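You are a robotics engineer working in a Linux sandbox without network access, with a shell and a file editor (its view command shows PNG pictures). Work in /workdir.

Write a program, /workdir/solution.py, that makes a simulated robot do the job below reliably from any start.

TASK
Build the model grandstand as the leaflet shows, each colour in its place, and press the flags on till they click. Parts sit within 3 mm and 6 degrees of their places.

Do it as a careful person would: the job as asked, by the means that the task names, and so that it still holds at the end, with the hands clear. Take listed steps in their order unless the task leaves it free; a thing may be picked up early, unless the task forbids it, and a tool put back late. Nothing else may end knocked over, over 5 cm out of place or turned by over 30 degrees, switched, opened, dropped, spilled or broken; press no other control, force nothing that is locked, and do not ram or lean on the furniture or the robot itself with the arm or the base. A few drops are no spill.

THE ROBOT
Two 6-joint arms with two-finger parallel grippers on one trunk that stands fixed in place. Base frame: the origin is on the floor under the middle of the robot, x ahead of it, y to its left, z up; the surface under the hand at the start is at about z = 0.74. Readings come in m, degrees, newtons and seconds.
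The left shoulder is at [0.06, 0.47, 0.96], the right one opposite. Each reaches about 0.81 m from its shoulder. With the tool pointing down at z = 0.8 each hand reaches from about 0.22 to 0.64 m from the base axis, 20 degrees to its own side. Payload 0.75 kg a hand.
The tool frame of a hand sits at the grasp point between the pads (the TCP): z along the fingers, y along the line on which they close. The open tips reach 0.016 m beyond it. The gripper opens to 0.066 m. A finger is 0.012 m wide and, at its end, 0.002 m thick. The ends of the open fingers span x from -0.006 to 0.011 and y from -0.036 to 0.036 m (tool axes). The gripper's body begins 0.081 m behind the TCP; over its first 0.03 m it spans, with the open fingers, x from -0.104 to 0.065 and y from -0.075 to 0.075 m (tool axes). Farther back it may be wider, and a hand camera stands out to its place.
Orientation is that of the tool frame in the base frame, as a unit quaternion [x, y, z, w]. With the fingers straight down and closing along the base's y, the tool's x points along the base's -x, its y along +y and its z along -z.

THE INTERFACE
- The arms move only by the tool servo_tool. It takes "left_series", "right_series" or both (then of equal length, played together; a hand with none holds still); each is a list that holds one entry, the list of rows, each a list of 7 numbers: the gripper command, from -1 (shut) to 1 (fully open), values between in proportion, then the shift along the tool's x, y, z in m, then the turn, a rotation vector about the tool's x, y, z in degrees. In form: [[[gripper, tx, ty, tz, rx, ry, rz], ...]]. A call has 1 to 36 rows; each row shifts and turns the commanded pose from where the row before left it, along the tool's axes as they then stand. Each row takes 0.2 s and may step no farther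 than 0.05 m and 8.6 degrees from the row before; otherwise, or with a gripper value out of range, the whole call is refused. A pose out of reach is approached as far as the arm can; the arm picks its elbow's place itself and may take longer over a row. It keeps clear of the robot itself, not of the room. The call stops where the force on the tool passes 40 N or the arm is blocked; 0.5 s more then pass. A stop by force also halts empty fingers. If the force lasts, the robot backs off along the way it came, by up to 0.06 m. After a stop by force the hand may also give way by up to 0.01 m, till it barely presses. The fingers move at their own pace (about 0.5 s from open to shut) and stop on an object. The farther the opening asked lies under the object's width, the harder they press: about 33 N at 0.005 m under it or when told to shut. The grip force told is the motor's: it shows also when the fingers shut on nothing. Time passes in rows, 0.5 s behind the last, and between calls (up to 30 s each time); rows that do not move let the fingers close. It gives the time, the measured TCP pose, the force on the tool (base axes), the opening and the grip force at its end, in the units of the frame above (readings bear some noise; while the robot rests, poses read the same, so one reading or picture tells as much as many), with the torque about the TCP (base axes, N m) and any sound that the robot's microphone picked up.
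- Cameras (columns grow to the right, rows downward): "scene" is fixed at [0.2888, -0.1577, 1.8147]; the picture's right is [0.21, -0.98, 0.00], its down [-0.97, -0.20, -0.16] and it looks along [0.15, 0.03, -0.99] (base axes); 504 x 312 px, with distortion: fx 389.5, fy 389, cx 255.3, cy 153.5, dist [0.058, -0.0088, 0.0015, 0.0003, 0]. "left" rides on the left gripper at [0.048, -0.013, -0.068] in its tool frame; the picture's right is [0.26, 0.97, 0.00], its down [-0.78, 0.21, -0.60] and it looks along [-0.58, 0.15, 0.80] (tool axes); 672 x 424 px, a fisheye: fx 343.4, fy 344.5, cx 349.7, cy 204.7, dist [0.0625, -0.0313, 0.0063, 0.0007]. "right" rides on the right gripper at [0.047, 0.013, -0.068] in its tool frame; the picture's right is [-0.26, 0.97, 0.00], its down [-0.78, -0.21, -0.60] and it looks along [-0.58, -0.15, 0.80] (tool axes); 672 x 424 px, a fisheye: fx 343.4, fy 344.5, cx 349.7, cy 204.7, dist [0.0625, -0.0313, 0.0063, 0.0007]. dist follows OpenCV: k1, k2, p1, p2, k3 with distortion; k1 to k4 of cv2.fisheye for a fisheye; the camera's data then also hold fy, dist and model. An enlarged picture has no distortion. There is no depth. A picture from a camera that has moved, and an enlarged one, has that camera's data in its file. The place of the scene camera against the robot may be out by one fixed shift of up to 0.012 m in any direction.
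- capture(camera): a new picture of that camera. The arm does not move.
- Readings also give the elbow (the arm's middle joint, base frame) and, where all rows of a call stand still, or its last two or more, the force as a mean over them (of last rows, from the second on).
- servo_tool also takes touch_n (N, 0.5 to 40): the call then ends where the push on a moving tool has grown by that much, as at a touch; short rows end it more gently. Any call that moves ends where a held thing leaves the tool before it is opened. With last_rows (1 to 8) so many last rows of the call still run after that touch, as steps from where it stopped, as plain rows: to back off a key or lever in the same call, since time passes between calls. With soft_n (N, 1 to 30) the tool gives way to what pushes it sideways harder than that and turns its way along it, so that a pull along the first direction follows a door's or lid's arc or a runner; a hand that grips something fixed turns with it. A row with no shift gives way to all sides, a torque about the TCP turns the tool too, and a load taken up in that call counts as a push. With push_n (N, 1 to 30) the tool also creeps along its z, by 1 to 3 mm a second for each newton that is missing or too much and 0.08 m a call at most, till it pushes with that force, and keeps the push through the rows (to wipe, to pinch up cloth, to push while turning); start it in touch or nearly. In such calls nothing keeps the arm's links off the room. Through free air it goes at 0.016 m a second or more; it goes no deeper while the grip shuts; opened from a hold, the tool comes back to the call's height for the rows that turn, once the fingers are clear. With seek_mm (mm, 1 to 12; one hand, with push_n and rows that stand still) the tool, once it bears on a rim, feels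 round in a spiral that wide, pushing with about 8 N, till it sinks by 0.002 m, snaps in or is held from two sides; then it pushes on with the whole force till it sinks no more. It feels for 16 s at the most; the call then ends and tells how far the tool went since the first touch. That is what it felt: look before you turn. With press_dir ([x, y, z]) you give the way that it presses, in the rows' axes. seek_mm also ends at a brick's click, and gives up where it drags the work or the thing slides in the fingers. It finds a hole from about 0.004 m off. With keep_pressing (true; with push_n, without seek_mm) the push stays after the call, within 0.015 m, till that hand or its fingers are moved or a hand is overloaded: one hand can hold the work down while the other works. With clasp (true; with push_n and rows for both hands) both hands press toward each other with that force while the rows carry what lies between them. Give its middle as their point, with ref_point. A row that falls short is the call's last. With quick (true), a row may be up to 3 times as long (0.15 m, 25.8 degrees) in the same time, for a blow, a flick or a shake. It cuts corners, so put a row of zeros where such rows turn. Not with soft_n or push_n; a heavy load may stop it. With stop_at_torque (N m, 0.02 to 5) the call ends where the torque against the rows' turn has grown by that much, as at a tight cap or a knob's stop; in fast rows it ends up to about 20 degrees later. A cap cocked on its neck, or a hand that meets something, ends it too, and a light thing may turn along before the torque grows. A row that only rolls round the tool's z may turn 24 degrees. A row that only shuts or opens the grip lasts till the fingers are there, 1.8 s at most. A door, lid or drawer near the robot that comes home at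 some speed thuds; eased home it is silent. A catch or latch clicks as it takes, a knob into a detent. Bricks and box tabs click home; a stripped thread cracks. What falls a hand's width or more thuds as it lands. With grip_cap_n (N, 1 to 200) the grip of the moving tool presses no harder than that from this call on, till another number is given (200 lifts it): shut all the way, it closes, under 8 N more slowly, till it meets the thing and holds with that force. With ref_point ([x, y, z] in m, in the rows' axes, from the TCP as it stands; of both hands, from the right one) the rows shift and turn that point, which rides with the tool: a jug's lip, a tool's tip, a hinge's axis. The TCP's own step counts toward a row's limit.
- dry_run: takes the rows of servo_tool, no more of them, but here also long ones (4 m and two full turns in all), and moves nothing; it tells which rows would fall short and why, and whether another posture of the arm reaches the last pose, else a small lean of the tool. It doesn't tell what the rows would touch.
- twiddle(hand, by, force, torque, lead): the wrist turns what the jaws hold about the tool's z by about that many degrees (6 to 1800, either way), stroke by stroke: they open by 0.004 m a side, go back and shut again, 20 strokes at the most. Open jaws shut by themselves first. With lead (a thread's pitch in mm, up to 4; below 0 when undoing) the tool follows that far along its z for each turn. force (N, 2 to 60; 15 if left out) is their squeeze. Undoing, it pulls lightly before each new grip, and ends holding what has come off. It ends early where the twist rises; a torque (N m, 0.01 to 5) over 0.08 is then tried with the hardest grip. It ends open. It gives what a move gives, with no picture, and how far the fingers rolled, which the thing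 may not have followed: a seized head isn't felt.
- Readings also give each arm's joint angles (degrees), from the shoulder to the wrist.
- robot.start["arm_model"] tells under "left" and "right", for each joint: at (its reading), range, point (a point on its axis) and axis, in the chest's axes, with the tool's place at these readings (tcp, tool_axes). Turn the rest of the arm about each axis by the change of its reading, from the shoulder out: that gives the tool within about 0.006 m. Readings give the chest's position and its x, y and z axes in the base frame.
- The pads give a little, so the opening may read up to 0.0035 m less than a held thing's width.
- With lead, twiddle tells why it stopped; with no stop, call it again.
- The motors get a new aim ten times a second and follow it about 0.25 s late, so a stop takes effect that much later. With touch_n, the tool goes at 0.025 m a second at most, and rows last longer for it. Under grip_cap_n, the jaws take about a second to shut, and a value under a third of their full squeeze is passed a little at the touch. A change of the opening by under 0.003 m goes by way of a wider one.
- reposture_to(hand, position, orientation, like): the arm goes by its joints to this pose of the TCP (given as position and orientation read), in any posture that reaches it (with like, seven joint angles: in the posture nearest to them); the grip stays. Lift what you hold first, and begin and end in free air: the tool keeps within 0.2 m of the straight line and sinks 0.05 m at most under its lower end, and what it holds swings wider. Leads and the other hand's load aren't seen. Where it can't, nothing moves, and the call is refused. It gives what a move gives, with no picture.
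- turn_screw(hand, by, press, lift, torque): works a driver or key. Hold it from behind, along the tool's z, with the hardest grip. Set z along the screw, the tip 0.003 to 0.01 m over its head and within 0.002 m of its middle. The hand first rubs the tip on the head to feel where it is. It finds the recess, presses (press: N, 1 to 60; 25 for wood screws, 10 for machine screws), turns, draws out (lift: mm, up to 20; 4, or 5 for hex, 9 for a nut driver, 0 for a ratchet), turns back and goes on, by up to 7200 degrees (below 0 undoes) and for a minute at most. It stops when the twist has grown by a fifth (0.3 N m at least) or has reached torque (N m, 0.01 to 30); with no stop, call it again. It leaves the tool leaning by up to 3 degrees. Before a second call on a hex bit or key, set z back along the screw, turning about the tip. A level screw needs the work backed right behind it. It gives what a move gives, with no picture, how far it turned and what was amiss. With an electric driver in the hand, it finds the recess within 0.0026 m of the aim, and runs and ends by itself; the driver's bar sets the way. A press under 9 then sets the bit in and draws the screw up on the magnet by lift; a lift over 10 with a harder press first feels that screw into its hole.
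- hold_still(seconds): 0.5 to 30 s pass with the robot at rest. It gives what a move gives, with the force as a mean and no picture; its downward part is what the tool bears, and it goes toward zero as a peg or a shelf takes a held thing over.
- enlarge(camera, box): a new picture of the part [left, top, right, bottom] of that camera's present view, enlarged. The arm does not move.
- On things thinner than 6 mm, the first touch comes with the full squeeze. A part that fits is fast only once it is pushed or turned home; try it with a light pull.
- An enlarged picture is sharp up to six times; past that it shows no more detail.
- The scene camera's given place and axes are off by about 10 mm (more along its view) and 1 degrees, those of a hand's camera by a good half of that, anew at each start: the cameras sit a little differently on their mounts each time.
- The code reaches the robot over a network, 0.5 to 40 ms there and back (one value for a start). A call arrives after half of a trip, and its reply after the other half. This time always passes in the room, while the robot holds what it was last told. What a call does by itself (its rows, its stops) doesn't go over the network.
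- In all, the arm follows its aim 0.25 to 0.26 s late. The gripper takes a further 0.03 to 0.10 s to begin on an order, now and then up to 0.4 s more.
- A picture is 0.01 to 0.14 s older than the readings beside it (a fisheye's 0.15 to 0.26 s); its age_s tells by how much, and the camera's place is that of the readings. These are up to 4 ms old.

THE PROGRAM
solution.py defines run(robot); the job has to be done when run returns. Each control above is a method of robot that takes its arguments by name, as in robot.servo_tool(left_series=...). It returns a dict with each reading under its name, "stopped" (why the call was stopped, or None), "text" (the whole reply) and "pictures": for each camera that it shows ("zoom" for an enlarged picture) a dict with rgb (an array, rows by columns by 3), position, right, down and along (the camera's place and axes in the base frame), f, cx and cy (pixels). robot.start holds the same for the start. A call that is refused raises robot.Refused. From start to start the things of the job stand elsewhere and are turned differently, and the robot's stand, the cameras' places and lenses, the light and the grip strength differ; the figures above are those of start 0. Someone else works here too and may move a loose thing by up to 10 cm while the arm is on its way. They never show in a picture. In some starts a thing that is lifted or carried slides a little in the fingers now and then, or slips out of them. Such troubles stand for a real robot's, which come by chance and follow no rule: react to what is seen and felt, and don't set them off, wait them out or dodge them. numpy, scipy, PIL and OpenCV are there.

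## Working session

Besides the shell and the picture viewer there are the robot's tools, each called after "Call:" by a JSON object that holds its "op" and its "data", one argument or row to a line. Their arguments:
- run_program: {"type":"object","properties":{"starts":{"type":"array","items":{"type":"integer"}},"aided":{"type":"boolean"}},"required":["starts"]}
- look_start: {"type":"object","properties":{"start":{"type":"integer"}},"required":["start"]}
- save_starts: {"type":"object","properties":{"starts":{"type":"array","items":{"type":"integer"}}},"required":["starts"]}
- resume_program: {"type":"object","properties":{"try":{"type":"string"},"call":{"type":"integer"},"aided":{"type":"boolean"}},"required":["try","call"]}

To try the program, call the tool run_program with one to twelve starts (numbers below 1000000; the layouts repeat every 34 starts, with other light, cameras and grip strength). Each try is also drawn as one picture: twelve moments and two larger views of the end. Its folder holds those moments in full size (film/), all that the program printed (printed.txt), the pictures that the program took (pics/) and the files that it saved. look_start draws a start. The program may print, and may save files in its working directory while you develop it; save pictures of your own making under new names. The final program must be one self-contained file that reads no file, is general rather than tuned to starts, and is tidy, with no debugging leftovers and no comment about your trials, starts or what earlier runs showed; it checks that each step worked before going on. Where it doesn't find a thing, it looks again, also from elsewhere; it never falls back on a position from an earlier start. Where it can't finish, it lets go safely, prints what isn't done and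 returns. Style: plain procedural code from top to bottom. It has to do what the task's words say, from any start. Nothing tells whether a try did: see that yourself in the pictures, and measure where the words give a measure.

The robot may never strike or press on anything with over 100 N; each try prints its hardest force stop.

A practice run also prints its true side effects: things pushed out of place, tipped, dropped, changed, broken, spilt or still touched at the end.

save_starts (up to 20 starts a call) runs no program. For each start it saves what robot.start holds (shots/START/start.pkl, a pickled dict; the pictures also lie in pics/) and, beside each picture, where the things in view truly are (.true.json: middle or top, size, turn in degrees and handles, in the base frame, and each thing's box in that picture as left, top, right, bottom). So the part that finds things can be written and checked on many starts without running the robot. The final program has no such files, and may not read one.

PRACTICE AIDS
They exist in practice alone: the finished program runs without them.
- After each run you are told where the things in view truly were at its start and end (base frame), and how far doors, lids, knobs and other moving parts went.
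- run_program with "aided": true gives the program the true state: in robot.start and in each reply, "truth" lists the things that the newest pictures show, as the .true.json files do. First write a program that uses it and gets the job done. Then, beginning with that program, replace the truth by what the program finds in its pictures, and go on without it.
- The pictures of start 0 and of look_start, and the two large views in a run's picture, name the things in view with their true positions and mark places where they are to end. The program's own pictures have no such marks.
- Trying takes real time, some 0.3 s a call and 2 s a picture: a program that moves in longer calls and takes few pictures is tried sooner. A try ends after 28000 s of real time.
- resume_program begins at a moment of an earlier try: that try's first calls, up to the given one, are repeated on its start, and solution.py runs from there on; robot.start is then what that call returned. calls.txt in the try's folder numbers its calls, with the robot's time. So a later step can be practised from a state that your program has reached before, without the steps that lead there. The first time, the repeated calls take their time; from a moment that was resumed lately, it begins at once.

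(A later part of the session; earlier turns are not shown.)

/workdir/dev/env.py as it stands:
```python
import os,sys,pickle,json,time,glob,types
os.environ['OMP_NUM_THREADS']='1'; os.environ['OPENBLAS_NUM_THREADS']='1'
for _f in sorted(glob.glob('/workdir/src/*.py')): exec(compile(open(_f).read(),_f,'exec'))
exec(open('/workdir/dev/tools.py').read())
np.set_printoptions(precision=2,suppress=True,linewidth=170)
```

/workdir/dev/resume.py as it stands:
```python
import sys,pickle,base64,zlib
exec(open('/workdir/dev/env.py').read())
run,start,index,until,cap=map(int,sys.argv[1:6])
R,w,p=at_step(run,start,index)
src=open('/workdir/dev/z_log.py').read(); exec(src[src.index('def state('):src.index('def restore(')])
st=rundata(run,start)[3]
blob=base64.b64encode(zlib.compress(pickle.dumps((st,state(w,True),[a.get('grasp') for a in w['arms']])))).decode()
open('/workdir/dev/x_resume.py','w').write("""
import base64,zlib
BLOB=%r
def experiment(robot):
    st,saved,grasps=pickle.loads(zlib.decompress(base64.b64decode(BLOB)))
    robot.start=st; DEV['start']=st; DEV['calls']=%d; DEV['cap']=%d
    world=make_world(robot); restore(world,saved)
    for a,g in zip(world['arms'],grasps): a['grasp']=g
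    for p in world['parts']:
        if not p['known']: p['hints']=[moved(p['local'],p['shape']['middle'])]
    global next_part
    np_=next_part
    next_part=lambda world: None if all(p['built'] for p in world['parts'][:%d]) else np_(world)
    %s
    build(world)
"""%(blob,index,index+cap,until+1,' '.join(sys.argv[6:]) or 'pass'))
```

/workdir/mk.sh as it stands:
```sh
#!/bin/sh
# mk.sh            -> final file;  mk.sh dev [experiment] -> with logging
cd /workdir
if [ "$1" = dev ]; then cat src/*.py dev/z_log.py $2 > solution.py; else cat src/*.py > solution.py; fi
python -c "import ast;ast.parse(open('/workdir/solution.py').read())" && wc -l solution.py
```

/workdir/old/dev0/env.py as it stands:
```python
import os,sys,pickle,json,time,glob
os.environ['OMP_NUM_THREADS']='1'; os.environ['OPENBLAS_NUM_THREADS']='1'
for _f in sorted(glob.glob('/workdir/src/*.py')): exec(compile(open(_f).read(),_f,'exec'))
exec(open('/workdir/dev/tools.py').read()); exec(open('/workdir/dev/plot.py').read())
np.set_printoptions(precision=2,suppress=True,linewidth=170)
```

```bash
cd /workdir && cut -c1-210 runs/035_start65/log.txt | head -150
```

```text
  44    0.0 STEP right flag
  44    0.0 PLAN right flag NONE
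  44    0.0 PLAN right flag right 1.5 pad [0.  0.  8.5] w 13.0 tilt 14 az 99 build  
  45   93.7    drive l 12 free miss [ 1.47 -1.04  1.13] 0.42 F [ 6.3 -1.8  3.6] w 65.9
  46   94.7    fingers r 21.0 -> 21.3
  47   98.6    drive r 15 free miss [-0.25  0.04 -2.71] 0.28 F [1.7 0.4 3.2] w 21.3
  48   98.6   fit 48 R kit score 0.78 n 165 strain 0.4 d [ 0.85 -0.01 -0.11 -0.2  -0.15 -0.06] sd [0.64 0.14 1.49 0.21 0.16 0.09]
  48   98.6   fit 48 R base plate score 0.00 n 0 strain 0.0 d [0. 0. 0. 0. 0. 0.] sd [0.65 0.18 1.49 0.21 0.16 0.1 ]
  48   98.6   fit 48 R right flag score 0.77 n 144 strain 2.2 d [ 0.21  0.13 -0.21  0.11  0.16 -0.02] sd [0.12 0.1  0.54 0.17 0.15 0.2 ]
  49   98.6   fit 49 R kit score 0.93 n 25 strain 0.2 d [-0.18  0.03 -0.02 -0.01 -0.02  0.02] sd [0.43 0.14 1.07 0.16 0.12 0.07]
  49   98.6   fit 49 R base plate score 0.00 n 0 strain 0.0 d [0. 0. 0. 0. 0. 0.] sd [0.53 0.17 1.07 0.16 0.13 0.09]
  49   98.6   fit 49 R right flag score 0.89 n 144 strain 6.3 d [ 0.23 -0.01 -0.16  0.12 -0.14  0.07] sd [0.06 0.05 0.38 0.11 0.08 0.14]
  51  100.9    drive r 1 free miss [ 0.02 -0.23 -1.6 ] 0.58 F [-0.6 -0.5  3.4] w 21.3
  52  104.0    drive r 11 free miss [0.06 0.5  1.27] 0.23 F [ 0.7 -0.3  3.8] w 21.3
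  53  104.0   fit 53 R kit score 0.81 n 47 strain 0.7 d [-0.1  -1.1  -0.5  -0.05  0.03 -0.02] sd [0.77 0.49 2.27 0.31 0.24 0.12]
  53  104.0   fit 53 R base plate score 0.00 n 0 strain 0.0 d [0. 0. 0. 0. 0. 0.] sd [0.78 0.5  2.27 0.31 0.24 0.13]
  53  104.0   fit 53 R right flag score 0.87 n 239 strain 2.0 d [ 0.17  0.35 -0.07 -0.15  0.04  0.02] sd [0.07 0.08 0.27 0.15 0.11 0.14]
  54  105.4    drive r 1 free miss [ 0.55 -0.69 -0.77] 0.09 F [-7.5  0.   3.6] w 21.3
  55  106.5    drive r 1 free miss [-0.32  0.05  0.18] 0.21 F [-1.1  0.2 -2.8] w 21.3
  56  107.5    fingers r 0.0 -> 11.2
  57  109.6    drive r 6 CONTACT miss [0.84 0.36 3.45] 0.34 F [-1.1  0.4 -7.7] w 11.2
  58  109.6   fit 58 R kit score 0.76 n 95 strain 1.1 d [ 0.16  0.4   1.91  0.26 -0.04 -0.05] sd [0.45 0.13 1.15 0.16 0.1  0.08]
  58  109.6   fit 58 R base plate score 0.00 n 0 strain 0.0 d [0. 0. 0. 0. 0. 0.] sd [0.46 0.17 1.15 0.16 0.11 0.09]
  58  109.6   fit 58 R right flag score 0.89 n 177 strain 0.2 d [ 0.02  0.18  0.34  0.35 -0.24 -0.07] sd [0.11 0.1  0.37 0.19 0.16 0.27]
  58  109.6 PLAN right flag right 0.4 pad [0.01 0.13 7.9 ] w 13.0 tilt 15 az 100 build  
  59  114.2    drive r 17 free miss [-0.46 -0.77  2.24] 0.29 F [-15.   -9.5  -2.4] w 11.2
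  60  120.1    drive l 23 free miss [-1.61  0.41 -2.15] 0.67 F [-10.3   7.6   4.5] w 65.9
  60  120.1    fingers l 66.0 -> 65.9
  62  120.1   fit 61 R base plate score 0.99 n 467 strain 0.1 d [-0.07  0.02  0.17  0.05  0.09  0.12] sd [0.1  0.07 0.27 0.25 0.28 0.06]
  62  120.1   fit 61 R kit score 0.93 n 116 strain 1.2 d [ 0.03  0.07  0.17  0.02 -0.08 -0.  ] sd [0.13 0.09 0.13 0.04 0.06 0.03]
  62  120.1   fit 62 L kit score 0.77 n 451 strain 0.1 d [ 0.04 -0.17  0.55 -0.05 -0.05 -0.15] sd [0.71 0.56 0.79 0.08 0.16 0.09]
  62  120.1   fit 62 L base plate score 0.00 n 6 strain 0.0 d [0. 0. 0. 0. 0. 0.] sd [0.71 0.56 0.79 0.09 0.16 0.1 ]
  62  120.1   fit 61 R right flag score 0.87 n 177 strain 0.1 d [-0.01 -0.05  0.02 -0.02  0.04  0.16] sd [0.11 0.09 0.36 0.2  0.16 0.29]
  62  120.1   fit 62 L right flag score 0.80 n 133 strain 0.1 d [-0.03 -0.08  0.04  0.03  0.02  0.  ] sd [0.07 0.2  0.04 0.17 0.09 0.25]
  63  121.9    drive r 2 free miss [0.69 0.05 1.79] 0.12 F [17.5 11.4  0.8] w 11.2
  64  124.2    drive r 7 free miss [-0.35  0.64  1.09] 0.53 F [-13.2  -8.1  -0.9] w 11.2
  66  124.2   fit 65 R base plate score 0.98 n 447 strain 0.2 d [ 0.06 -0.2  -0.27 -0.03  0.03 -0.03] sd [0.08 0.05 0.18 0.13 0.14 0.05]
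  66  124.2   fit 65 R kit score 0.89 n 109 strain 0.3 d [ 0.    0.02 -0.02 -0.02 -0.01 -0.03] sd [0.12 0.08 0.14 0.04 0.05 0.03]
  66  124.2   fit 66 L kit score 0.76 n 500 strain 3.0 d [ 0.02 -0.26 -0.   -0.09 -0.03  0.09] sd [0.18 0.25 0.31 0.04 0.07 0.03]
  66  124.2   fit 66 L base plate score 0.97 n 112 strain 0.6 d [ 0.06 -0.15 -0.13  0.   -0.02 -0.01] sd [0.15 0.2  0.27 0.05 0.06 0.05]
  66  124.2   fit 65 R right flag score 0.89 n 177 strain 0.1 d [-0.   -0.01 -0.04  0.   -0.01  0.03] sd [0.07 0.06 0.2  0.11 0.08 0.19]
  66  124.2   fit 66 L right flag score 0.84 n 157 strain 0.8 d [ 0.12 -0.03 -0.17  0.01  0.04 -0.03] sd [0.06 0.17 0.05 0.11 0.07 0.13]
  66  124.2    off right flag [-0.22  0.82 13.77  0.24 -0.46  0.23]
  67  126.9    drive r 7 CONTACT miss [ 0.46 -1.85 -3.18] 0.22 F [2.8 2.3 2. ] w 11.2
  69  126.9   fit 68 R base plate score 0.98 n 440 strain 0.1 d [ 0.2  -0.2   0.01 -0.04  0.04 -0.04] sd [0.09 0.06 0.2  0.17 0.19 0.06]
  69  126.9   fit 68 R kit score 0.84 n 168 strain 0.2 d [-0.04 -0.02 -0.   -0.04 -0.02 -0.  ] sd [0.21 0.13 0.15 0.03 0.08 0.04]
  69  126.9   fit 69 L kit score 0.76 n 500 strain 0.6 d [-0.12  0.03 -0.02 -0.01  0.01 -0.01] sd [0.15 0.19 0.23 0.03 0.05 0.03]
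  69  126.9   fit 69 L base plate score 0.97 n 109 strain 0.4 d [ 0.04 -0.07 -0.07  0.   -0.01 -0.02] sd [0.15 0.17 0.22 0.04 0.05 0.05]
  69  126.9   fit 68 R right flag score 0.87 n 177 strain 0.0 d [ 0.02 -0.02 -0.01 -0.01 -0.05  0.02] sd [0.11 0.09 0.34 0.2  0.16 0.32]
  69  126.9   fit 69 L right flag score 0.76 n 161 strain 0.3 d [ 0.   -0.06 -0.05  0.02  0.06 -0.05] sd [0.07 0.17 0.07 0.14 0.1  0.17]
  69  126.9    off right flag [ 0.27 -1.91  1.15 -0.1   0.09  0.04]
  69  126.9    off right flag [ 0.27 -1.91  1.15 -0.1   0.09  0.04]
  69  126.9    off right flag [ 0.27 -1.91  1.15 -0.1   0.09  0.04]
  70  128.7    drive r 2 CONTACT miss [ 0.56 -1.78 -2.54] 0.09 F [-2.7 -3.1  2.7] w 11.2
  72  128.7   fit 71 R base plate score 0.98 n 437 strain 0.2 d [ 0.07  0.17 -0.06  0.05  0.03  0.04] sd [0.09 0.06 0.19 0.15 0.17 0.06]
  72  128.7   fit 71 R kit score 0.83 n 191 strain 0.5 d [ 0.04 -0.05  0.08  0.08 -0.06 -0.  ] sd [0.22 0.13 0.15 0.03 0.08 0.04]
  72  128.7   fit 72 L kit score 0.78 n 500 strain 0.5 d [-0.05 -0.07  0.01 -0.03 -0.   -0.  ] sd [0.14 0.17 0.21 0.03 0.05 0.03]
  72  128.7   fit 72 L base plate score 0.97 n 111 strain 0.6 d [ 0.1  -0.11 -0.02  0.   -0.01 -0.02] sd [0.14 0.16 0.2  0.04 0.05 0.05]
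  72  128.7   fit 71 R right flag score 0.89 n 177 strain 0.0 d [-0.   -0.   -0.03  0.02 -0.04  0.15] sd [0.11 0.09 0.36 0.2  0.16 0.29]
  72  128.7   fit 72 L right flag score 0.79 n 184 strain 0.2 d [-0.   -0.03  0.06 -0.01  0.06 -0.08] sd [0.07 0.15 0.06 0.14 0.1  0.17]
  72  128.7    off right flag [ 0.55 -1.76 -4.34 -0.15  0.1  -0.06]
  72  128.7    off right flag [ 0.55 -1.76 -4.34 -0.15  0.1  -0.06]
  73  130.2    drive r 1 CONTACT miss [ 0.55 -1.3  -0.44] 0.24 F [ 1.8  0.3 -0.1] w 11.2
  75  130.2   fit 74 R base plate score 0.98 n 437 strain 0.2 d [ 0.14 -0.28 -0.24 -0.06  0.01  0.03] sd [0.09 0.06 0.18 0.14 0.16 0.06]
  75  130.2   fit 74 R kit score 0.85 n 187 strain 0.4 d [ 0.03 -0.07 -0.02 -0.05 -0.05  0.  ] sd [0.22 0.13 0.14 0.04 0.07 0.04]
  75  130.2   fit 75 L kit score 0.78 n 500 strain 0.3 d [-0.09 -0.01 -0.01 -0.01  0.   -0.  ] sd [0.14 0.17 0.2  0.03 0.05 0.03]
  75  130.2   fit 75 L base plate score 0.97 n 111 strain 0.4 d [ 0.07 -0.09 -0.03  0.   -0.01 -0.02] sd [0.14 0.15 0.19 0.04 0.05 0.05]
  75  130.2   fit 74 R right flag score 0.90 n 177 strain 0.0 d [ 0.02 -0.01 -0.03 -0.   -0.04  0.06] sd [0.1  0.09 0.32 0.19 0.15 0.28]
  75  130.2   fit 75 L right flag score 0.81 n 182 strain 0.3 d [ 0.03 -0.04  0.07  0.    0.05 -0.1 ] sd [0.07 0.15 0.06 0.14 0.1  0.17]
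  75  130.2    off right flag [ 0.56 -1.32 -4.33 -0.11  0.09 -0.14]
  75  130.2    off right flag [ 0.56 -1.32 -4.33 -0.11  0.09 -0.14]
  76  132.0    drive r 2 CONTACT miss [ 0.13 -0.3  -1.89] 0.38 F [3.2 1.9 3.2] w 11.2
  78  132.0   fit 77 R base plate score 0.98 n 436 strain 0.3 d [-0.2   0.35  0.14  0.07  0.09 -0.03] sd [0.09 0.06 0.18 0.15 0.17 0.06]
  78  132.0   fit 77 R kit score 0.83 n 213 strain 0.2 d [ 0.   -0.03  0.04  0.06 -0.04 -0.02] sd [0.23 0.16 0.15 0.04 0.08 0.04]
  78  132.0   fit 78 L kit score 0.76 n 500 strain 0.1 d [-0.02  0.03 -0.02 -0.01  0.    0.01] sd [0.13 0.16 0.19 0.03 0.05 0.03]
  78  132.0   fit 78 L base plate score 0.97 n 111 strain 0.3 d [ 0.09 -0.04 -0.03  0.   -0.01 -0.01] sd [0.14 0.15 0.18 0.04 0.05 0.05]
  78  132.0   fit 77 R right flag score 0.88 n 177 strain 0.0 d [ 0.01 -0.01 -0.03 -0.01 -0.04  0.09] sd [0.1  0.09 0.33 0.19 0.15 0.28]
  78  132.0   fit 78 L right flag score 0.79 n 186 strain 0.2 d [-0.02 -0.03  0.01  0.04  0.   -0.06] sd [0.08 0.16 0.06 0.13 0.11 0.17]
  78  132.0    off right flag [ 0.43 -0.35 -8.85  0.26 -0.16  0.03]
  78  132.0    off right flag [ 0.43 -0.35 -8.85  0.26 -0.16  0.03]
  79  133.6    drive r 1 CONTACT miss [ 0.43 -0.21 -0.6 ] 0.09 F [-13.7  -8.9   0.2] w 11.2
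  81  133.6   fit 80 R base plate score 0.98 n 438 strain 0.2 d [-0.03  0.    0.05 -0.01  0.07  0.06] sd [0.09 0.06 0.18 0.15 0.16 0.05]
  81  133.6   fit 80 R kit score 0.82 n 214 strain 0.1 d [ 0.   -0.02 -0.02 -0.03  0.01  0.01] sd [0.23 0.2  0.15 0.04 0.08 0.04]
  81  133.6   fit 81 L kit score 0.78 n 500 strain 0.2 d [-0.06 -0.01  0.   -0.01  0.01 -0.01] sd [0.13 0.16 0.19 0.03 0.05 0.03]
  81  133.6   fit 81 L base plate score 0.97 n 112 strain 0.2 d [ 0.05 -0.07 -0.03  0.   -0.01 -0.02] sd [0.14 0.15 0.18 0.04 0.05 0.05]
  81  133.6   fit 80 R right flag score 0.88 n 177 strain 0.0 d [ 0.01  0.01 -0.   -0.   -0.03  0.04] sd [0.11 0.09 0.33 0.2  0.16 0.28]
  81  133.6   fit 81 L right flag score 0.79 n 185 strain 0.6 d [-0.07 -0.05  0.13  0.02  0.01 -0.03] sd [0.08 0.16 0.07 0.14 0.11 0.17]
  81  133.6    off right flag [  0.22  -0.36 -10.56   0.06  -0.01  -0.07]
  81  133.6    off right flag [  0.22  -0.36 -10.56   0.06  -0.01  -0.07]
  82  135.3    drive r 2 CONTACT miss [-0.4  -0.92 -3.88] 0.49 F [-11.1  -6.    0.5] w 11.2
  84  135.3   fit 83 R base plate score 0.98 n 426 strain 0.4 d [ 0.18 -0.17  0.12  0.03  0.05 -0.12] sd [0.09 0.06 0.18 0.15 0.17 0.05]
  84  135.3   fit 83 R kit score 0.83 n 222 strain 0.4 d [ 0.02  0.01  0.04  0.04 -0.1  -0.01] sd [0.23 0.21 0.15 0.04 0.08 0.04]
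  84  135.3   fit 84 L kit score 0.77 n 479 strain 0.1 d [ 0.    0.   -0.01 -0.01  0.    0.  ] sd [0.13 0.16 0.18 0.03 0.04 0.03]
  84  135.3   fit 84 L base plate score 0.97 n 113 strain 0.3 d [ 0.09 -0.01 -0.03  0.01 -0.01 -0.01] sd [0.14 0.15 0.18 0.04 0.04 0.05]
  84  135.3   fit 83 R right flag score 0.91 n 177 strain 0.0 d [ 0.01 -0.01 -0.03 -0.02 -0.03  0.01] sd [0.1  0.08 0.3  0.18 0.15 0.28]
  84  135.3   fit 84 L right flag score 0.84 n 189 strain 0.1 d [-0.05 -0.01  0.02  0.02  0.01 -0.06] sd [0.08 0.16 0.08 0.14 0.1  0.16]
  84  135.3    off right flag [ -0.38  -0.78 -16.97  -0.28   0.45  -0.13]
  84  135.3    off right flag [ -0.38  -0.78 -16.97  -0.28   0.45  -0.13]
  84  135.3    off right flag [ -0.38  -0.78 -16.97  -0.28   0.45  -0.13]
  85  136.8    drive r 1 CONTACT miss [-0.   0.2  0.2] 0.25 F [-4.2 -2.7 -3.2] w 11.2
  86  137.8    fingers r 33.0 -> 33.3
  87  140.9    drive r 11 free miss [ 1.34 -0.15  2.37] 0.41 F [ 1.4  2.2 -5.2] w 33.3
  89  140.9   fit 88 R base plate score 0.96 n 420 strain 0.4 d [-0.32  0.16  0.05  0.03  0.07  0.18] sd [0.09 0.05 0.26 0.17 0.21 0.05]
  89  140.9   fit 88 R kit score 0.85 n 171 strain 0.7 d [ 0.03 -0.05 -0.   -0.04 -0.09  0.01] sd [0.15 0.11 0.23 0.11 0.15 0.04]
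  89  140.9   fit 89 L kit score 0.76 n 500 strain 1.3 d [-0.12  0.14 -0.09  0.    0.04  0.06] sd [0.16 0.2  0.23 0.03 0.05 0.03]
  89  140.9   fit 89 L base plate score 0.95 n 71 strain 0.3 d [ 0.04  0.01 -0.05  0.   -0.01 -0.01] sd [0.14 0.18 0.21 0.04 0.05 0.05]
  89  140.9   fit 88 R right flag score 0.25 n 122 strain 29.4 d [ 2.47 -0.5  -0.54 -2.74  6.26  2.85] sd [0.19 0.15 0.65 0.24 0.28 0.68]
  89  140.9   fit 89 L right flag score 0.26 n 252 strain 19.2 d [ 3.83  1.94 -1.81  0.15  0.18 -0.44] sd [0.21 0.66 0.37 1.07 0.38 0.96]
  89  140.9   fit 88 R right flag score 0.44 n 127 strain 7.7 d [ 7.5  -3.49 -2.73  0.25  3.28  0.09] sd [0.13 0.17 1.66 0.25 0.17 0.31]
  89  140.9   fit 89 L right flag score 0.22 n 251 strain 10.7 d [ 0.47  0.39  5.04 -0.29  0.19 -0.18] sd [0.13 0.26 0.12 0.24 0.17 0.26]
  89  140.9   fit 89 L right flag score 0.37 n 210 strain 10.6 d [-8.74 -3.33  2.36  1.24 -0.76  7.32] sd [0.12 0.48 0.15 0.45 0.2  0.25]
  89  140.9   fit 88 R right flag score 0.46 n 120 strain 8.6 d [ 7.41 -3.94 -3.77 -0.97  3.29  0.18] sd [0.13 0.17 1.36 0.69 0.17 0.31]
  91  154.9    drive l 57 free miss [-0.66 -0.41  0.7 ] 0.51 F [-0.8  1.   2.6] w 65.9
  91  154.9    fingers l 66.0 -> 65.9
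  92  160.7    drive r 23 free miss [ 0.14 -0.88 -2.18] 0.17 F [1.8 0.5 3.4] w 33.3
  93  161.7    fingers r 66.0 -> 65.9
  95  161.7   fit 94 L base plate score 0.98 n 270 strain 0.7 d [ 0.05 -1.48  0.88 -0.24  0.13 -0.08] sd [0.43 0.07 0.55 0.13 0.27 0.1 ]
  95  161.7   fit 94 L kit score 0.90 n 102 strain 1.5 d [-0.03  0.   -0.15  0.01 -0.29 -0.02] sd [0.39 0.12 0.44 0.07 0.09 0.06]
  95  161.7   fit 95 R base plate score 0.97 n 358 strain 0.3 d [-0.06 -0.5  -1.12 -0.19  0.08  0.07] sd [0.36 0.56 0.61 0.12 0.15 0.08]
  95  161.7   fit 95 R kit score 0.99 n 92 strain 2.1 d [-0.21 -0.39  0.43 -0.08 -0.15 -0.08] sd [0.26 0.39 0.39 0.03 0.08 0.03]
  95  161.7   fit 94 L right flag score 0.33 n 264 strain 7.5 d [-1.5   0.46 -2.65  2.1  -1.26 -0.76] sd [0.51 0.17 0.38 0.26 0.49 0.73]
  95  161.7   fit 95 R right flag score 0.23 n 284 strain 1.3 d [ 0.72 -0.44 -1.03  0.83 -0.87  0.23] sd [0.34 0.64 0.6  0.38 0.36 0.5 ]
  95  161.7   fit 94 L right flag score 0.36 n 264 strain 1.6 d [ 1.67  0.66 -1.96  2.47 -5.6  -0.36] sd [0.52 0.18 0.52 0.28 0.52 0.77]
  95  161.7   fit 95 R right flag score 0.24 n 286 strain 1.7 d [ 0.85 -1.67 -0.99  5.71 -1.02  4.2 ] sd [0.53 0.8  1.   0.42 0.52 0.57]
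  95  161.7   fit 95 R right flag score 0.24 n 286 strain 1.3 d [ 1.05 -1.81 -1.39  4.34 -0.91  3.24] sd [0.51 0.81 0.96 0.53 0.5  0.59]
  95  161.7   fit 94 L right flag score 0.35 n 264 strain 1.4 d [ 1.39  0.55 -2.22  2.27 -4.88 -0.61] sd [0.54 0.18 0.51 0.29 0.51 0.75]
  96  167.9    drive l 21 free miss [-0.86  1.31 -6.05] 0.74 F [  7.6 -19.1  -4. ] w 65.9
  96  167.9    fingers l 66.0 -> 65.9
  97  174.7    drive r 28 free miss [ 1.25 -1.05  1.34] 0.56 F [-15.2  -4.9  -2.2] w 65.9
  97  174.7    fingers r 66.0 -> 65.9
  99  174.7   fit 98 L kit score 0.79 n 184 strain 0.2 d [-0.02 -0.22  0.76 -0.11 -0.08 -0.01] sd [1.26 0.26 0.79 0.11 0.2  0.17]
  99  174.7   fit 98 L base plate score 0.00 n 2 strain 0.0 d [0. 0. 0. 0. 0. 0.] sd [1.27 0.28 0.79 0.11 0.21 0.18]
  99  174.7   fit 99 R base plate score 0.97 n 490 strain 0.4 d [ 0.39 -0.28  0.03 -0.21 -0.12  0.04] sd [0.17 0.27 0.33 0.09 0.09 0.07]
  99  174.7   fit 99 R kit score 0.98 n 78 strain 0.3 d [-0.06  0.09 -0.12  0.05  0.01 -0.01] sd [0.16 0.21 0.21 0.03 0.05 0.03]
  99  174.7   fit 98 L right flag score 0.12 n 275 strain 0.0 d [-0.03  0.08  0.08 -0.1  -0.05  0.02] sd [0.87 0.61 0.39 0.68 1.2  1.47]
  99  174.7   fit 99 R right flag score 0.26 n 284 strain 0.7 d [ 0.58 -0.39 -0.14 -0.03 -0.95  0.11] sd [0.33 0.58 0.54 0.37 0.4  0.53]
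  99  174.7   fit 98 L right flag score 0.19 n 276 strain 6.4 d [-3.37 -5.38  3.05  3.   -7.32 -1.91] sd [0.65 0.49 0.34 0.89 1.02 1.68]
  99  174.7   fit 99 R right flag score 0.32 n 286 strain 6.3 d [ 0.24  0.84  2.96 -9.44  8.06  7.67] sd [0.18 0.71 0.43 0.42 0.25 0.39]
  99  174.7   fit 99 R right flag score 0.31 n 286 strain 4.8 d [ 0.08  1.33  2.55 -7.56  7.8   6.43] sd [0.2  0.76 0.5  0.46 0.27 0.37]
  99  174.7   fit 98 L right flag score 0.21 n 248 strain 6.4 d [-1.55 -5.99  2.31  8.92 -2.01 -0.9 ] sd [0.91 0.62 0.29 0.73 1.06 1.51]
  99  174.7 NOT CONFIRMED right flag
  99  174.7 TROUBLE the right flag doesn't sit right
  99  174.7 AT [ -0.13 -80.95 104.13  -0.01  -0.01  -0.01] False
 100  181.8    drive r 27 free miss [ 0.08 -0.62  1.58] 0.52 F [6.5 3.2 1.4] w 65.9
 100  181.8 hunting right flag [ 521.24 -112.73  894.99]
 101  186.4    drive r 17 free miss [-0.92  1.88 -1.49] 0.43 F [-10.1  -3.8   0.9] w 65.9
 101  186.4    fingers r 66.0 -> 65.9
 102  186.4   fit 102 R base plate score 0.85 n 500 strain 0.1 d [ 0.41  0.51 -0.06  0.09 -0.03 -0.05] sd [0.17 0.16 0.59 0.32 0.33 0.11]
 102  186.4   fit 102 R kit score 0.70 n 500 strain 0.1 d [ 0.   -0.03  0.04 -0.04 -0.1  -0.01] sd [0.16 0.11 0.45 0.12 0.15 0.04]
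 103  186.4   fit 103 R base plate score 0.91 n 500 strain 4.1 d [ 0.12 -0.13 -0.2  -0.02  0.07  0.  ] sd [0.07 0.07 0.18 0.07 0.13 0.04]
```

View /workdir/runs/035_start65/film.png

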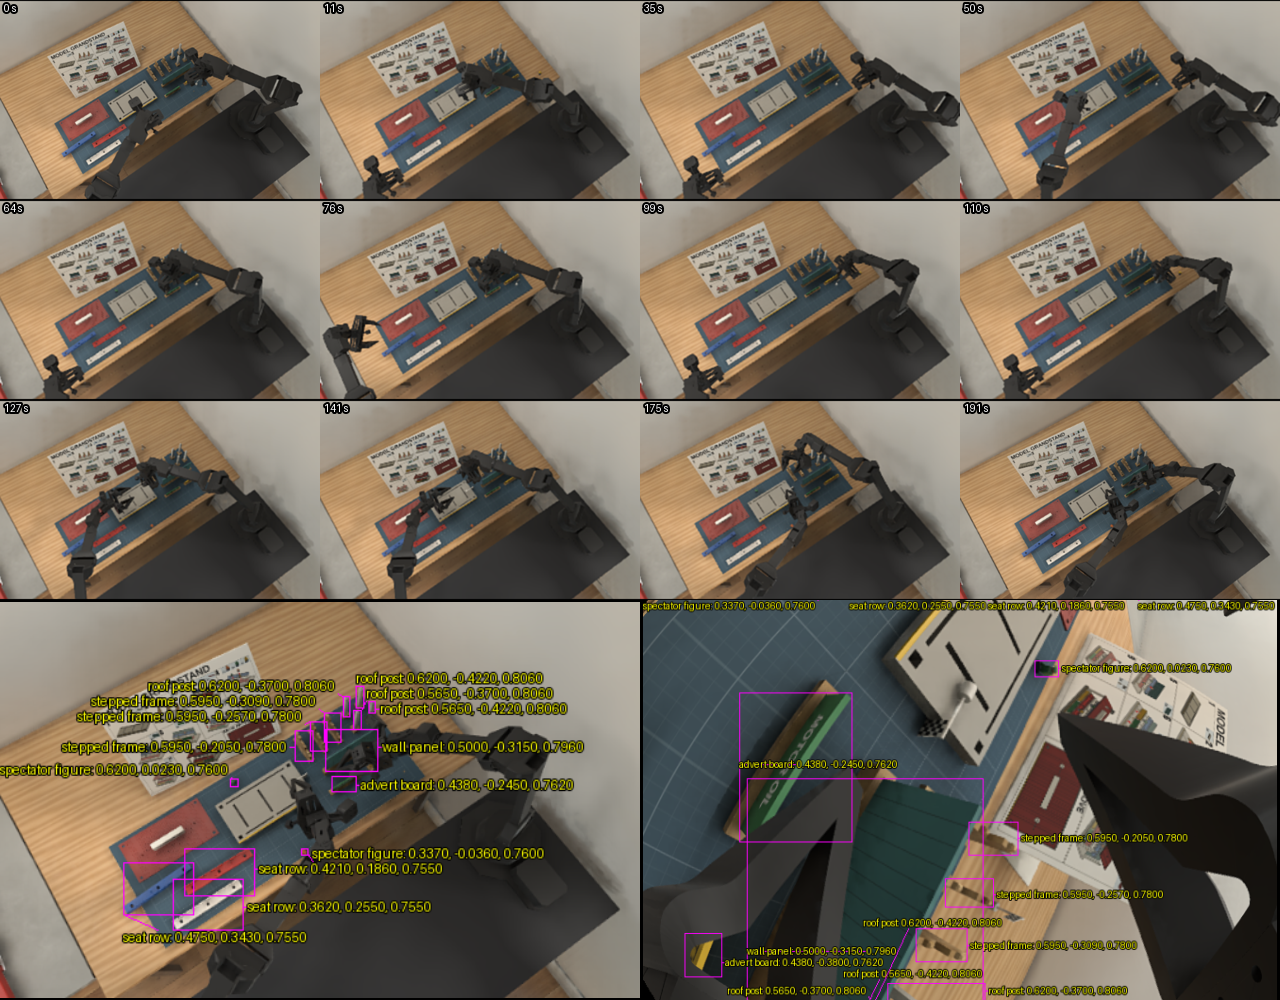

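```bash
cd /workdir && python dev/resume.py 34 65 44 -1 150 "p=world['parts'][18]; try_step(world,lambda w,p: next_step(w,p,['rest']),p); log('AT',tw(p['local']),p['known']); go_home(world,world['arms'][1]); log(hunt(world,p,middle_of(p)))" && ./mk.sh dev dev/x_resume.py
```

```text
2750 solution.py
```

Call:
{"op": "resume_program", "data": {
  "try": "034_start65",
  "call": 44
}}

```text
start 65: the program ran to its end; ended at 152 s after 31 calls; force stops 0; side effects: none; picture: runs/036_start65/film.png
truly, at the start (base frame, m): stepped frame middle [0.595, -0.205, 0.78], turned -90.0 degrees; stepped frame middle [0.595, -0.257, 0.78], turned -90.0 degrees; stepped frame middle [0.595, -0.309, 0.78], turned -90.0 degrees; seat row middle [0.421, 0.186, 0.755], turned -91.0 degrees; spectator figure middle [0.377, -0.545, 0.754], turned -124.0 degrees; seat row middle [0.362, 0.255, 0.755], turned -90.0 degrees; spectator figure middle [0.62, 0.023, 0.76], turned -150.0 degrees; seat row middle [0.475, 0.343, 0.755], turned 93.0 degrees; spectator figure middle [0.337, -0.036, 0.76], turned 49.0 degrees; wall panel middle [0.5, -0.315, 0.796], turned -90.0 degrees; advert board middle [0.438, -0.38, 0.762], turned -90.0 degrees; advert board middle [0.438, -0.245, 0.762], turned -90.0 degrees; roof post middle [0.565, -0.37, 0.806], turned -90.0 degrees; roof post middle [0.565, -0.422, 0.806], turned -90.0 degrees; roof post middle [0.62, -0.37, 0.806], turned -90.0 degrees; roof post middle [0.62, -0.422, 0.806], turned -90.0 degrees
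truly, at the end (base frame, m): stepped frame middle [0.595, -0.205, 0.78], turned -90.0 degrees; stepped frame middle [0.595, -0.257, 0.78], turned -90.0 degrees; stepped frame middle [0.595, -0.309, 0.78], turned -90.0 degrees; seat row middle [0.421, 0.186, 0.755], turned -91.0 degrees; spectator figure middle [0.377, -0.545, 0.754], turned -124.0 degrees; seat row middle [0.362, 0.255, 0.755], turned -90.0 degrees; spectator figure middle [0.62, 0.023, 0.76], turned -150.0 degrees; seat row middle [0.475, 0.343, 0.755], turned 93.0 degrees; spectator figure middle [0.337, -0.036, 0.76], turned 49.0 degrees; wall panel middle [0.5, -0.315, 0.796], turned -90.0 degrees; advert board middle [0.438, -0.38, 0.762], turned -90.0 degrees; advert board middle [0.438, -0.245, 0.762], turned -90.0 degrees; roof post middle [0.565, -0.37, 0.806], turned -90.0 degrees; roof post middle [0.565, -0.422, 0.806], turned -90.0 degrees; roof post middle [0.62, -0.37, 0.806], turned -90.0 degrees; roof post middle [0.62, -0.422, 0.806], turned -90.0 degrees
```

```bash
cd /workdir && cut -c1-190 runs/036_start65/log.txt | grep -v "base plate" | head -120; ls runs/036_start65/pics
```

```text
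  44    0.0 STEP right flag
  44    0.0 PLAN right flag NONE
  44    0.0 PLAN right flag NONE
  45  102.8    drive l 12 free miss [ 1.85 -1.14  0.73] 0.43 F [ 6.3 -2.1  3.8] w 65.9
  46  103.7    fingers r 23.3 -> 23.2
  47  108.7    drive r 20 free miss [-0.87 -2.26 -4.3 ] 0.22 F [-7.5 -2.3  2.5] w 23.2
  48  108.7   fit 48 R kit score 0.00 n 0 strain 0.0 d [0. 0. 0. 0. 0. 0.] sd [3.47 3.28 3.72 0.54 0.62 0.52]
  48  108.7   fit 48 R right flag score 0.76 n 199 strain 0.5 d [-1.3   1.65 -0.04  0.04  0.26  0.11] sd [0.16 0.7  0.44 0.3  0.21 0.25]
  49  108.7   fit 49 R kit score 0.00 n 0 strain 0.0 d [0. 0. 0. 0. 0. 0.] sd [1.51 1.26 1.55 0.24 0.32 0.29]
  49  108.7   fit 49 R right flag score 0.78 n 233 strain 2.4 d [-0.15  0.09  0.01  0.03  0.08 -0.  ] sd [0.08 0.4  0.3  0.2  0.11 0.15]
  51  111.6    drive r 3 free miss [ 0.45  1.43 -0.5 ] 0.33 F [-14.7  -3.7   4.2] w 23.2
  52  114.0    drive r 7 free miss [-1.29 -0.54  0.44] 0.37 F [-20.1  -7.    4. ] w 23.2
  53  114.0   fit 53 R kit score 0.00 n 0 strain 0.0 d [0. 0. 0. 0. 0. 0.] sd [1.96 1.88 2.26 0.32 0.36 0.34]
  53  114.0   fit 53 R right flag score 0.75 n 264 strain 0.3 d [-0.23 -0.11  0.55  0.01 -0.06 -0.05] sd [0.07 0.23 0.12 0.19 0.13 0.17]
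  54  115.3    drive r 1 free miss [-1.61 -1.02 -1.86] 0.53 F [-18.5  -5.6   4.3] w 23.2
  55  116.4    drive r 1 free miss [-0.17  0.05 -0.12] 0.24 F [-4.2 -1.   0.4] w 23.2
  56  117.4    fingers r 0.0 -> 1.9
  57  119.5    drive r 6 CONTACT miss [-1.97  0.27 -3.74] 0.64 F [12.3  3.  -5.9] w 1.9
  58  119.5   fit 58 R kit score 0.00 n 0 strain 0.0 d [0. 0. 0. 0. 0. 0.] sd [1.83 1.78 2.09 0.3  0.35 0.33]
  58  119.5   fit 58 R right flag score 0.80 n 227 strain 0.4 d [-0.1  -0.59 -0.25 -0.1   0.09  0.48] sd [0.08 0.25 0.17 0.27 0.2  0.28]
  58  119.5 PLAN right flag right 4.0 pad [ 0.02  0.09 48.22] w 3.3 tilt 50 az 19 rest [ 366. -249.  746.   -0.    0. -150.] 
  60  129.9    drive r 38 free miss [ 0.9   4.16 -1.07] 0.54 F [0.5 2.2 3.7] w 1.9
  61  129.9   fit 61 R kit score 0.62 n 406 strain 0.6 d [-1.51  0.26 -0.35  0.18  0.31  0.04] sd [0.55 0.2  0.46 0.09 0.1  0.1 ]
  61  129.9   fit 61 R right flag score 0.78 n 229 strain 0.2 d [ 0.14  0.   -0.12  0.04 -0.13  0.04] sd [0.08 0.26 0.16 0.25 0.19 0.27]
  62  131.7    drive r 3 free miss [ 0.31  1.19 -0.91] 0.49 F [-0.6  0.8  3.1] w 1.9
  63  131.7   fit 63 R kit score 0.61 n 432 strain 0.3 d [ 0.12 -0.14  0.4   0.03 -0.01  0.02] sd [0.47 0.15 0.38 0.08 0.09 0.09]
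  63  131.7   fit 63 R right flag score 0.79 n 228 strain 0.1 d [-0.02 -0.05  0.    0.01 -0.01 -0.01] sd [0.06 0.2  0.13 0.21 0.15 0.21]
  64  133.6    drive r 4 CONTACT miss [0.79 0.16 1.58] 0.20 F [-0.7  2.4  5.7] w 1.9
  65  134.7    drive r 1 CONTACT miss [0.  0.1 0.1] 0.07 F [-0.4  0.1 -4.1] w 1.9
  66  135.7    fingers r 23.3 -> 23.0
  67  138.0    drive r 7 free miss [0.33 0.71 3.92] 0.60 F [ 0.5 -0.4 -6. ] w 23.0
  67  138.0 AT [-155.2  -226.31  -17.7     0.      0.   -150.01] True
  68  142.2    drive r 16 free miss [-0.4  -2.71 -0.72] 0.46 F [6.1 1.6 1.5] w 23.0
  68  142.2 hunting right flag [ 361.64 -240.6   773.12]
  69  146.0    drive r 13 free miss [ 0.67  0.32 -2.53] 0.27 F [-6.9 -0.8  0.1] w 23.0
  70  147.4    fingers r 66.0 -> 65.5
  71  147.4   fit 71 R kit score 0.70 n 500 strain 0.4 d [ 1.46 -0.51  1.19 -0.02 -0.17 -0.21] sd [0.35 0.18 0.93 0.2  0.17 0.07]
  72  147.4   fit 72 R kit score 0.72 n 500 strain 2.4 d [-0.08 -0.1   0.18  0.01  0.1   0.05] sd [0.16 0.1  0.4  0.09 0.11 0.03]
  73  151.9    drive r 15 free miss [0.49 2.37 1.23] 0.50 F [ -4.3 -12.1  -0.3] w 65.5
  73  151.9    fingers r 66.0 -> 65.5
  74  151.9   fit 74 R kit score 0.66 n 500 strain 0.2 d [ 0.19  0.18 -0.57  0.12  0.    0.03] sd [0.6  0.38 0.72 0.13 0.13 0.11]
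  75  151.9   fit 75 R kit score 0.67 n 500 strain 4.5 d [-0.05 -0.12 -0.19 -0.11  0.01  0.05] sd [0.28 0.16 0.3  0.06 0.08 0.05]
  75  151.9 HUNT right flag True [-154.83 -225.89  -17.98   -0.02   -0.01 -149.95]
  75  151.9 True
  75  151.9 cpu 24 mem 712
058_zoom.json
058_zoom.png
064_right.json
064_right.png
065_zoom.json
065_zoom.png
066_zoom.json
066_zoom.png
069_zoom.json
069_zoom.png
075_zoom.json
075_zoom.png
079_right.json
079_right.png
081_right.json
081_right.png
091_right.json
091_right.png
092_zoom.json
092_zoom.png
094_right.json
094_right.png
095_zoom.json
095_zoom.png
```

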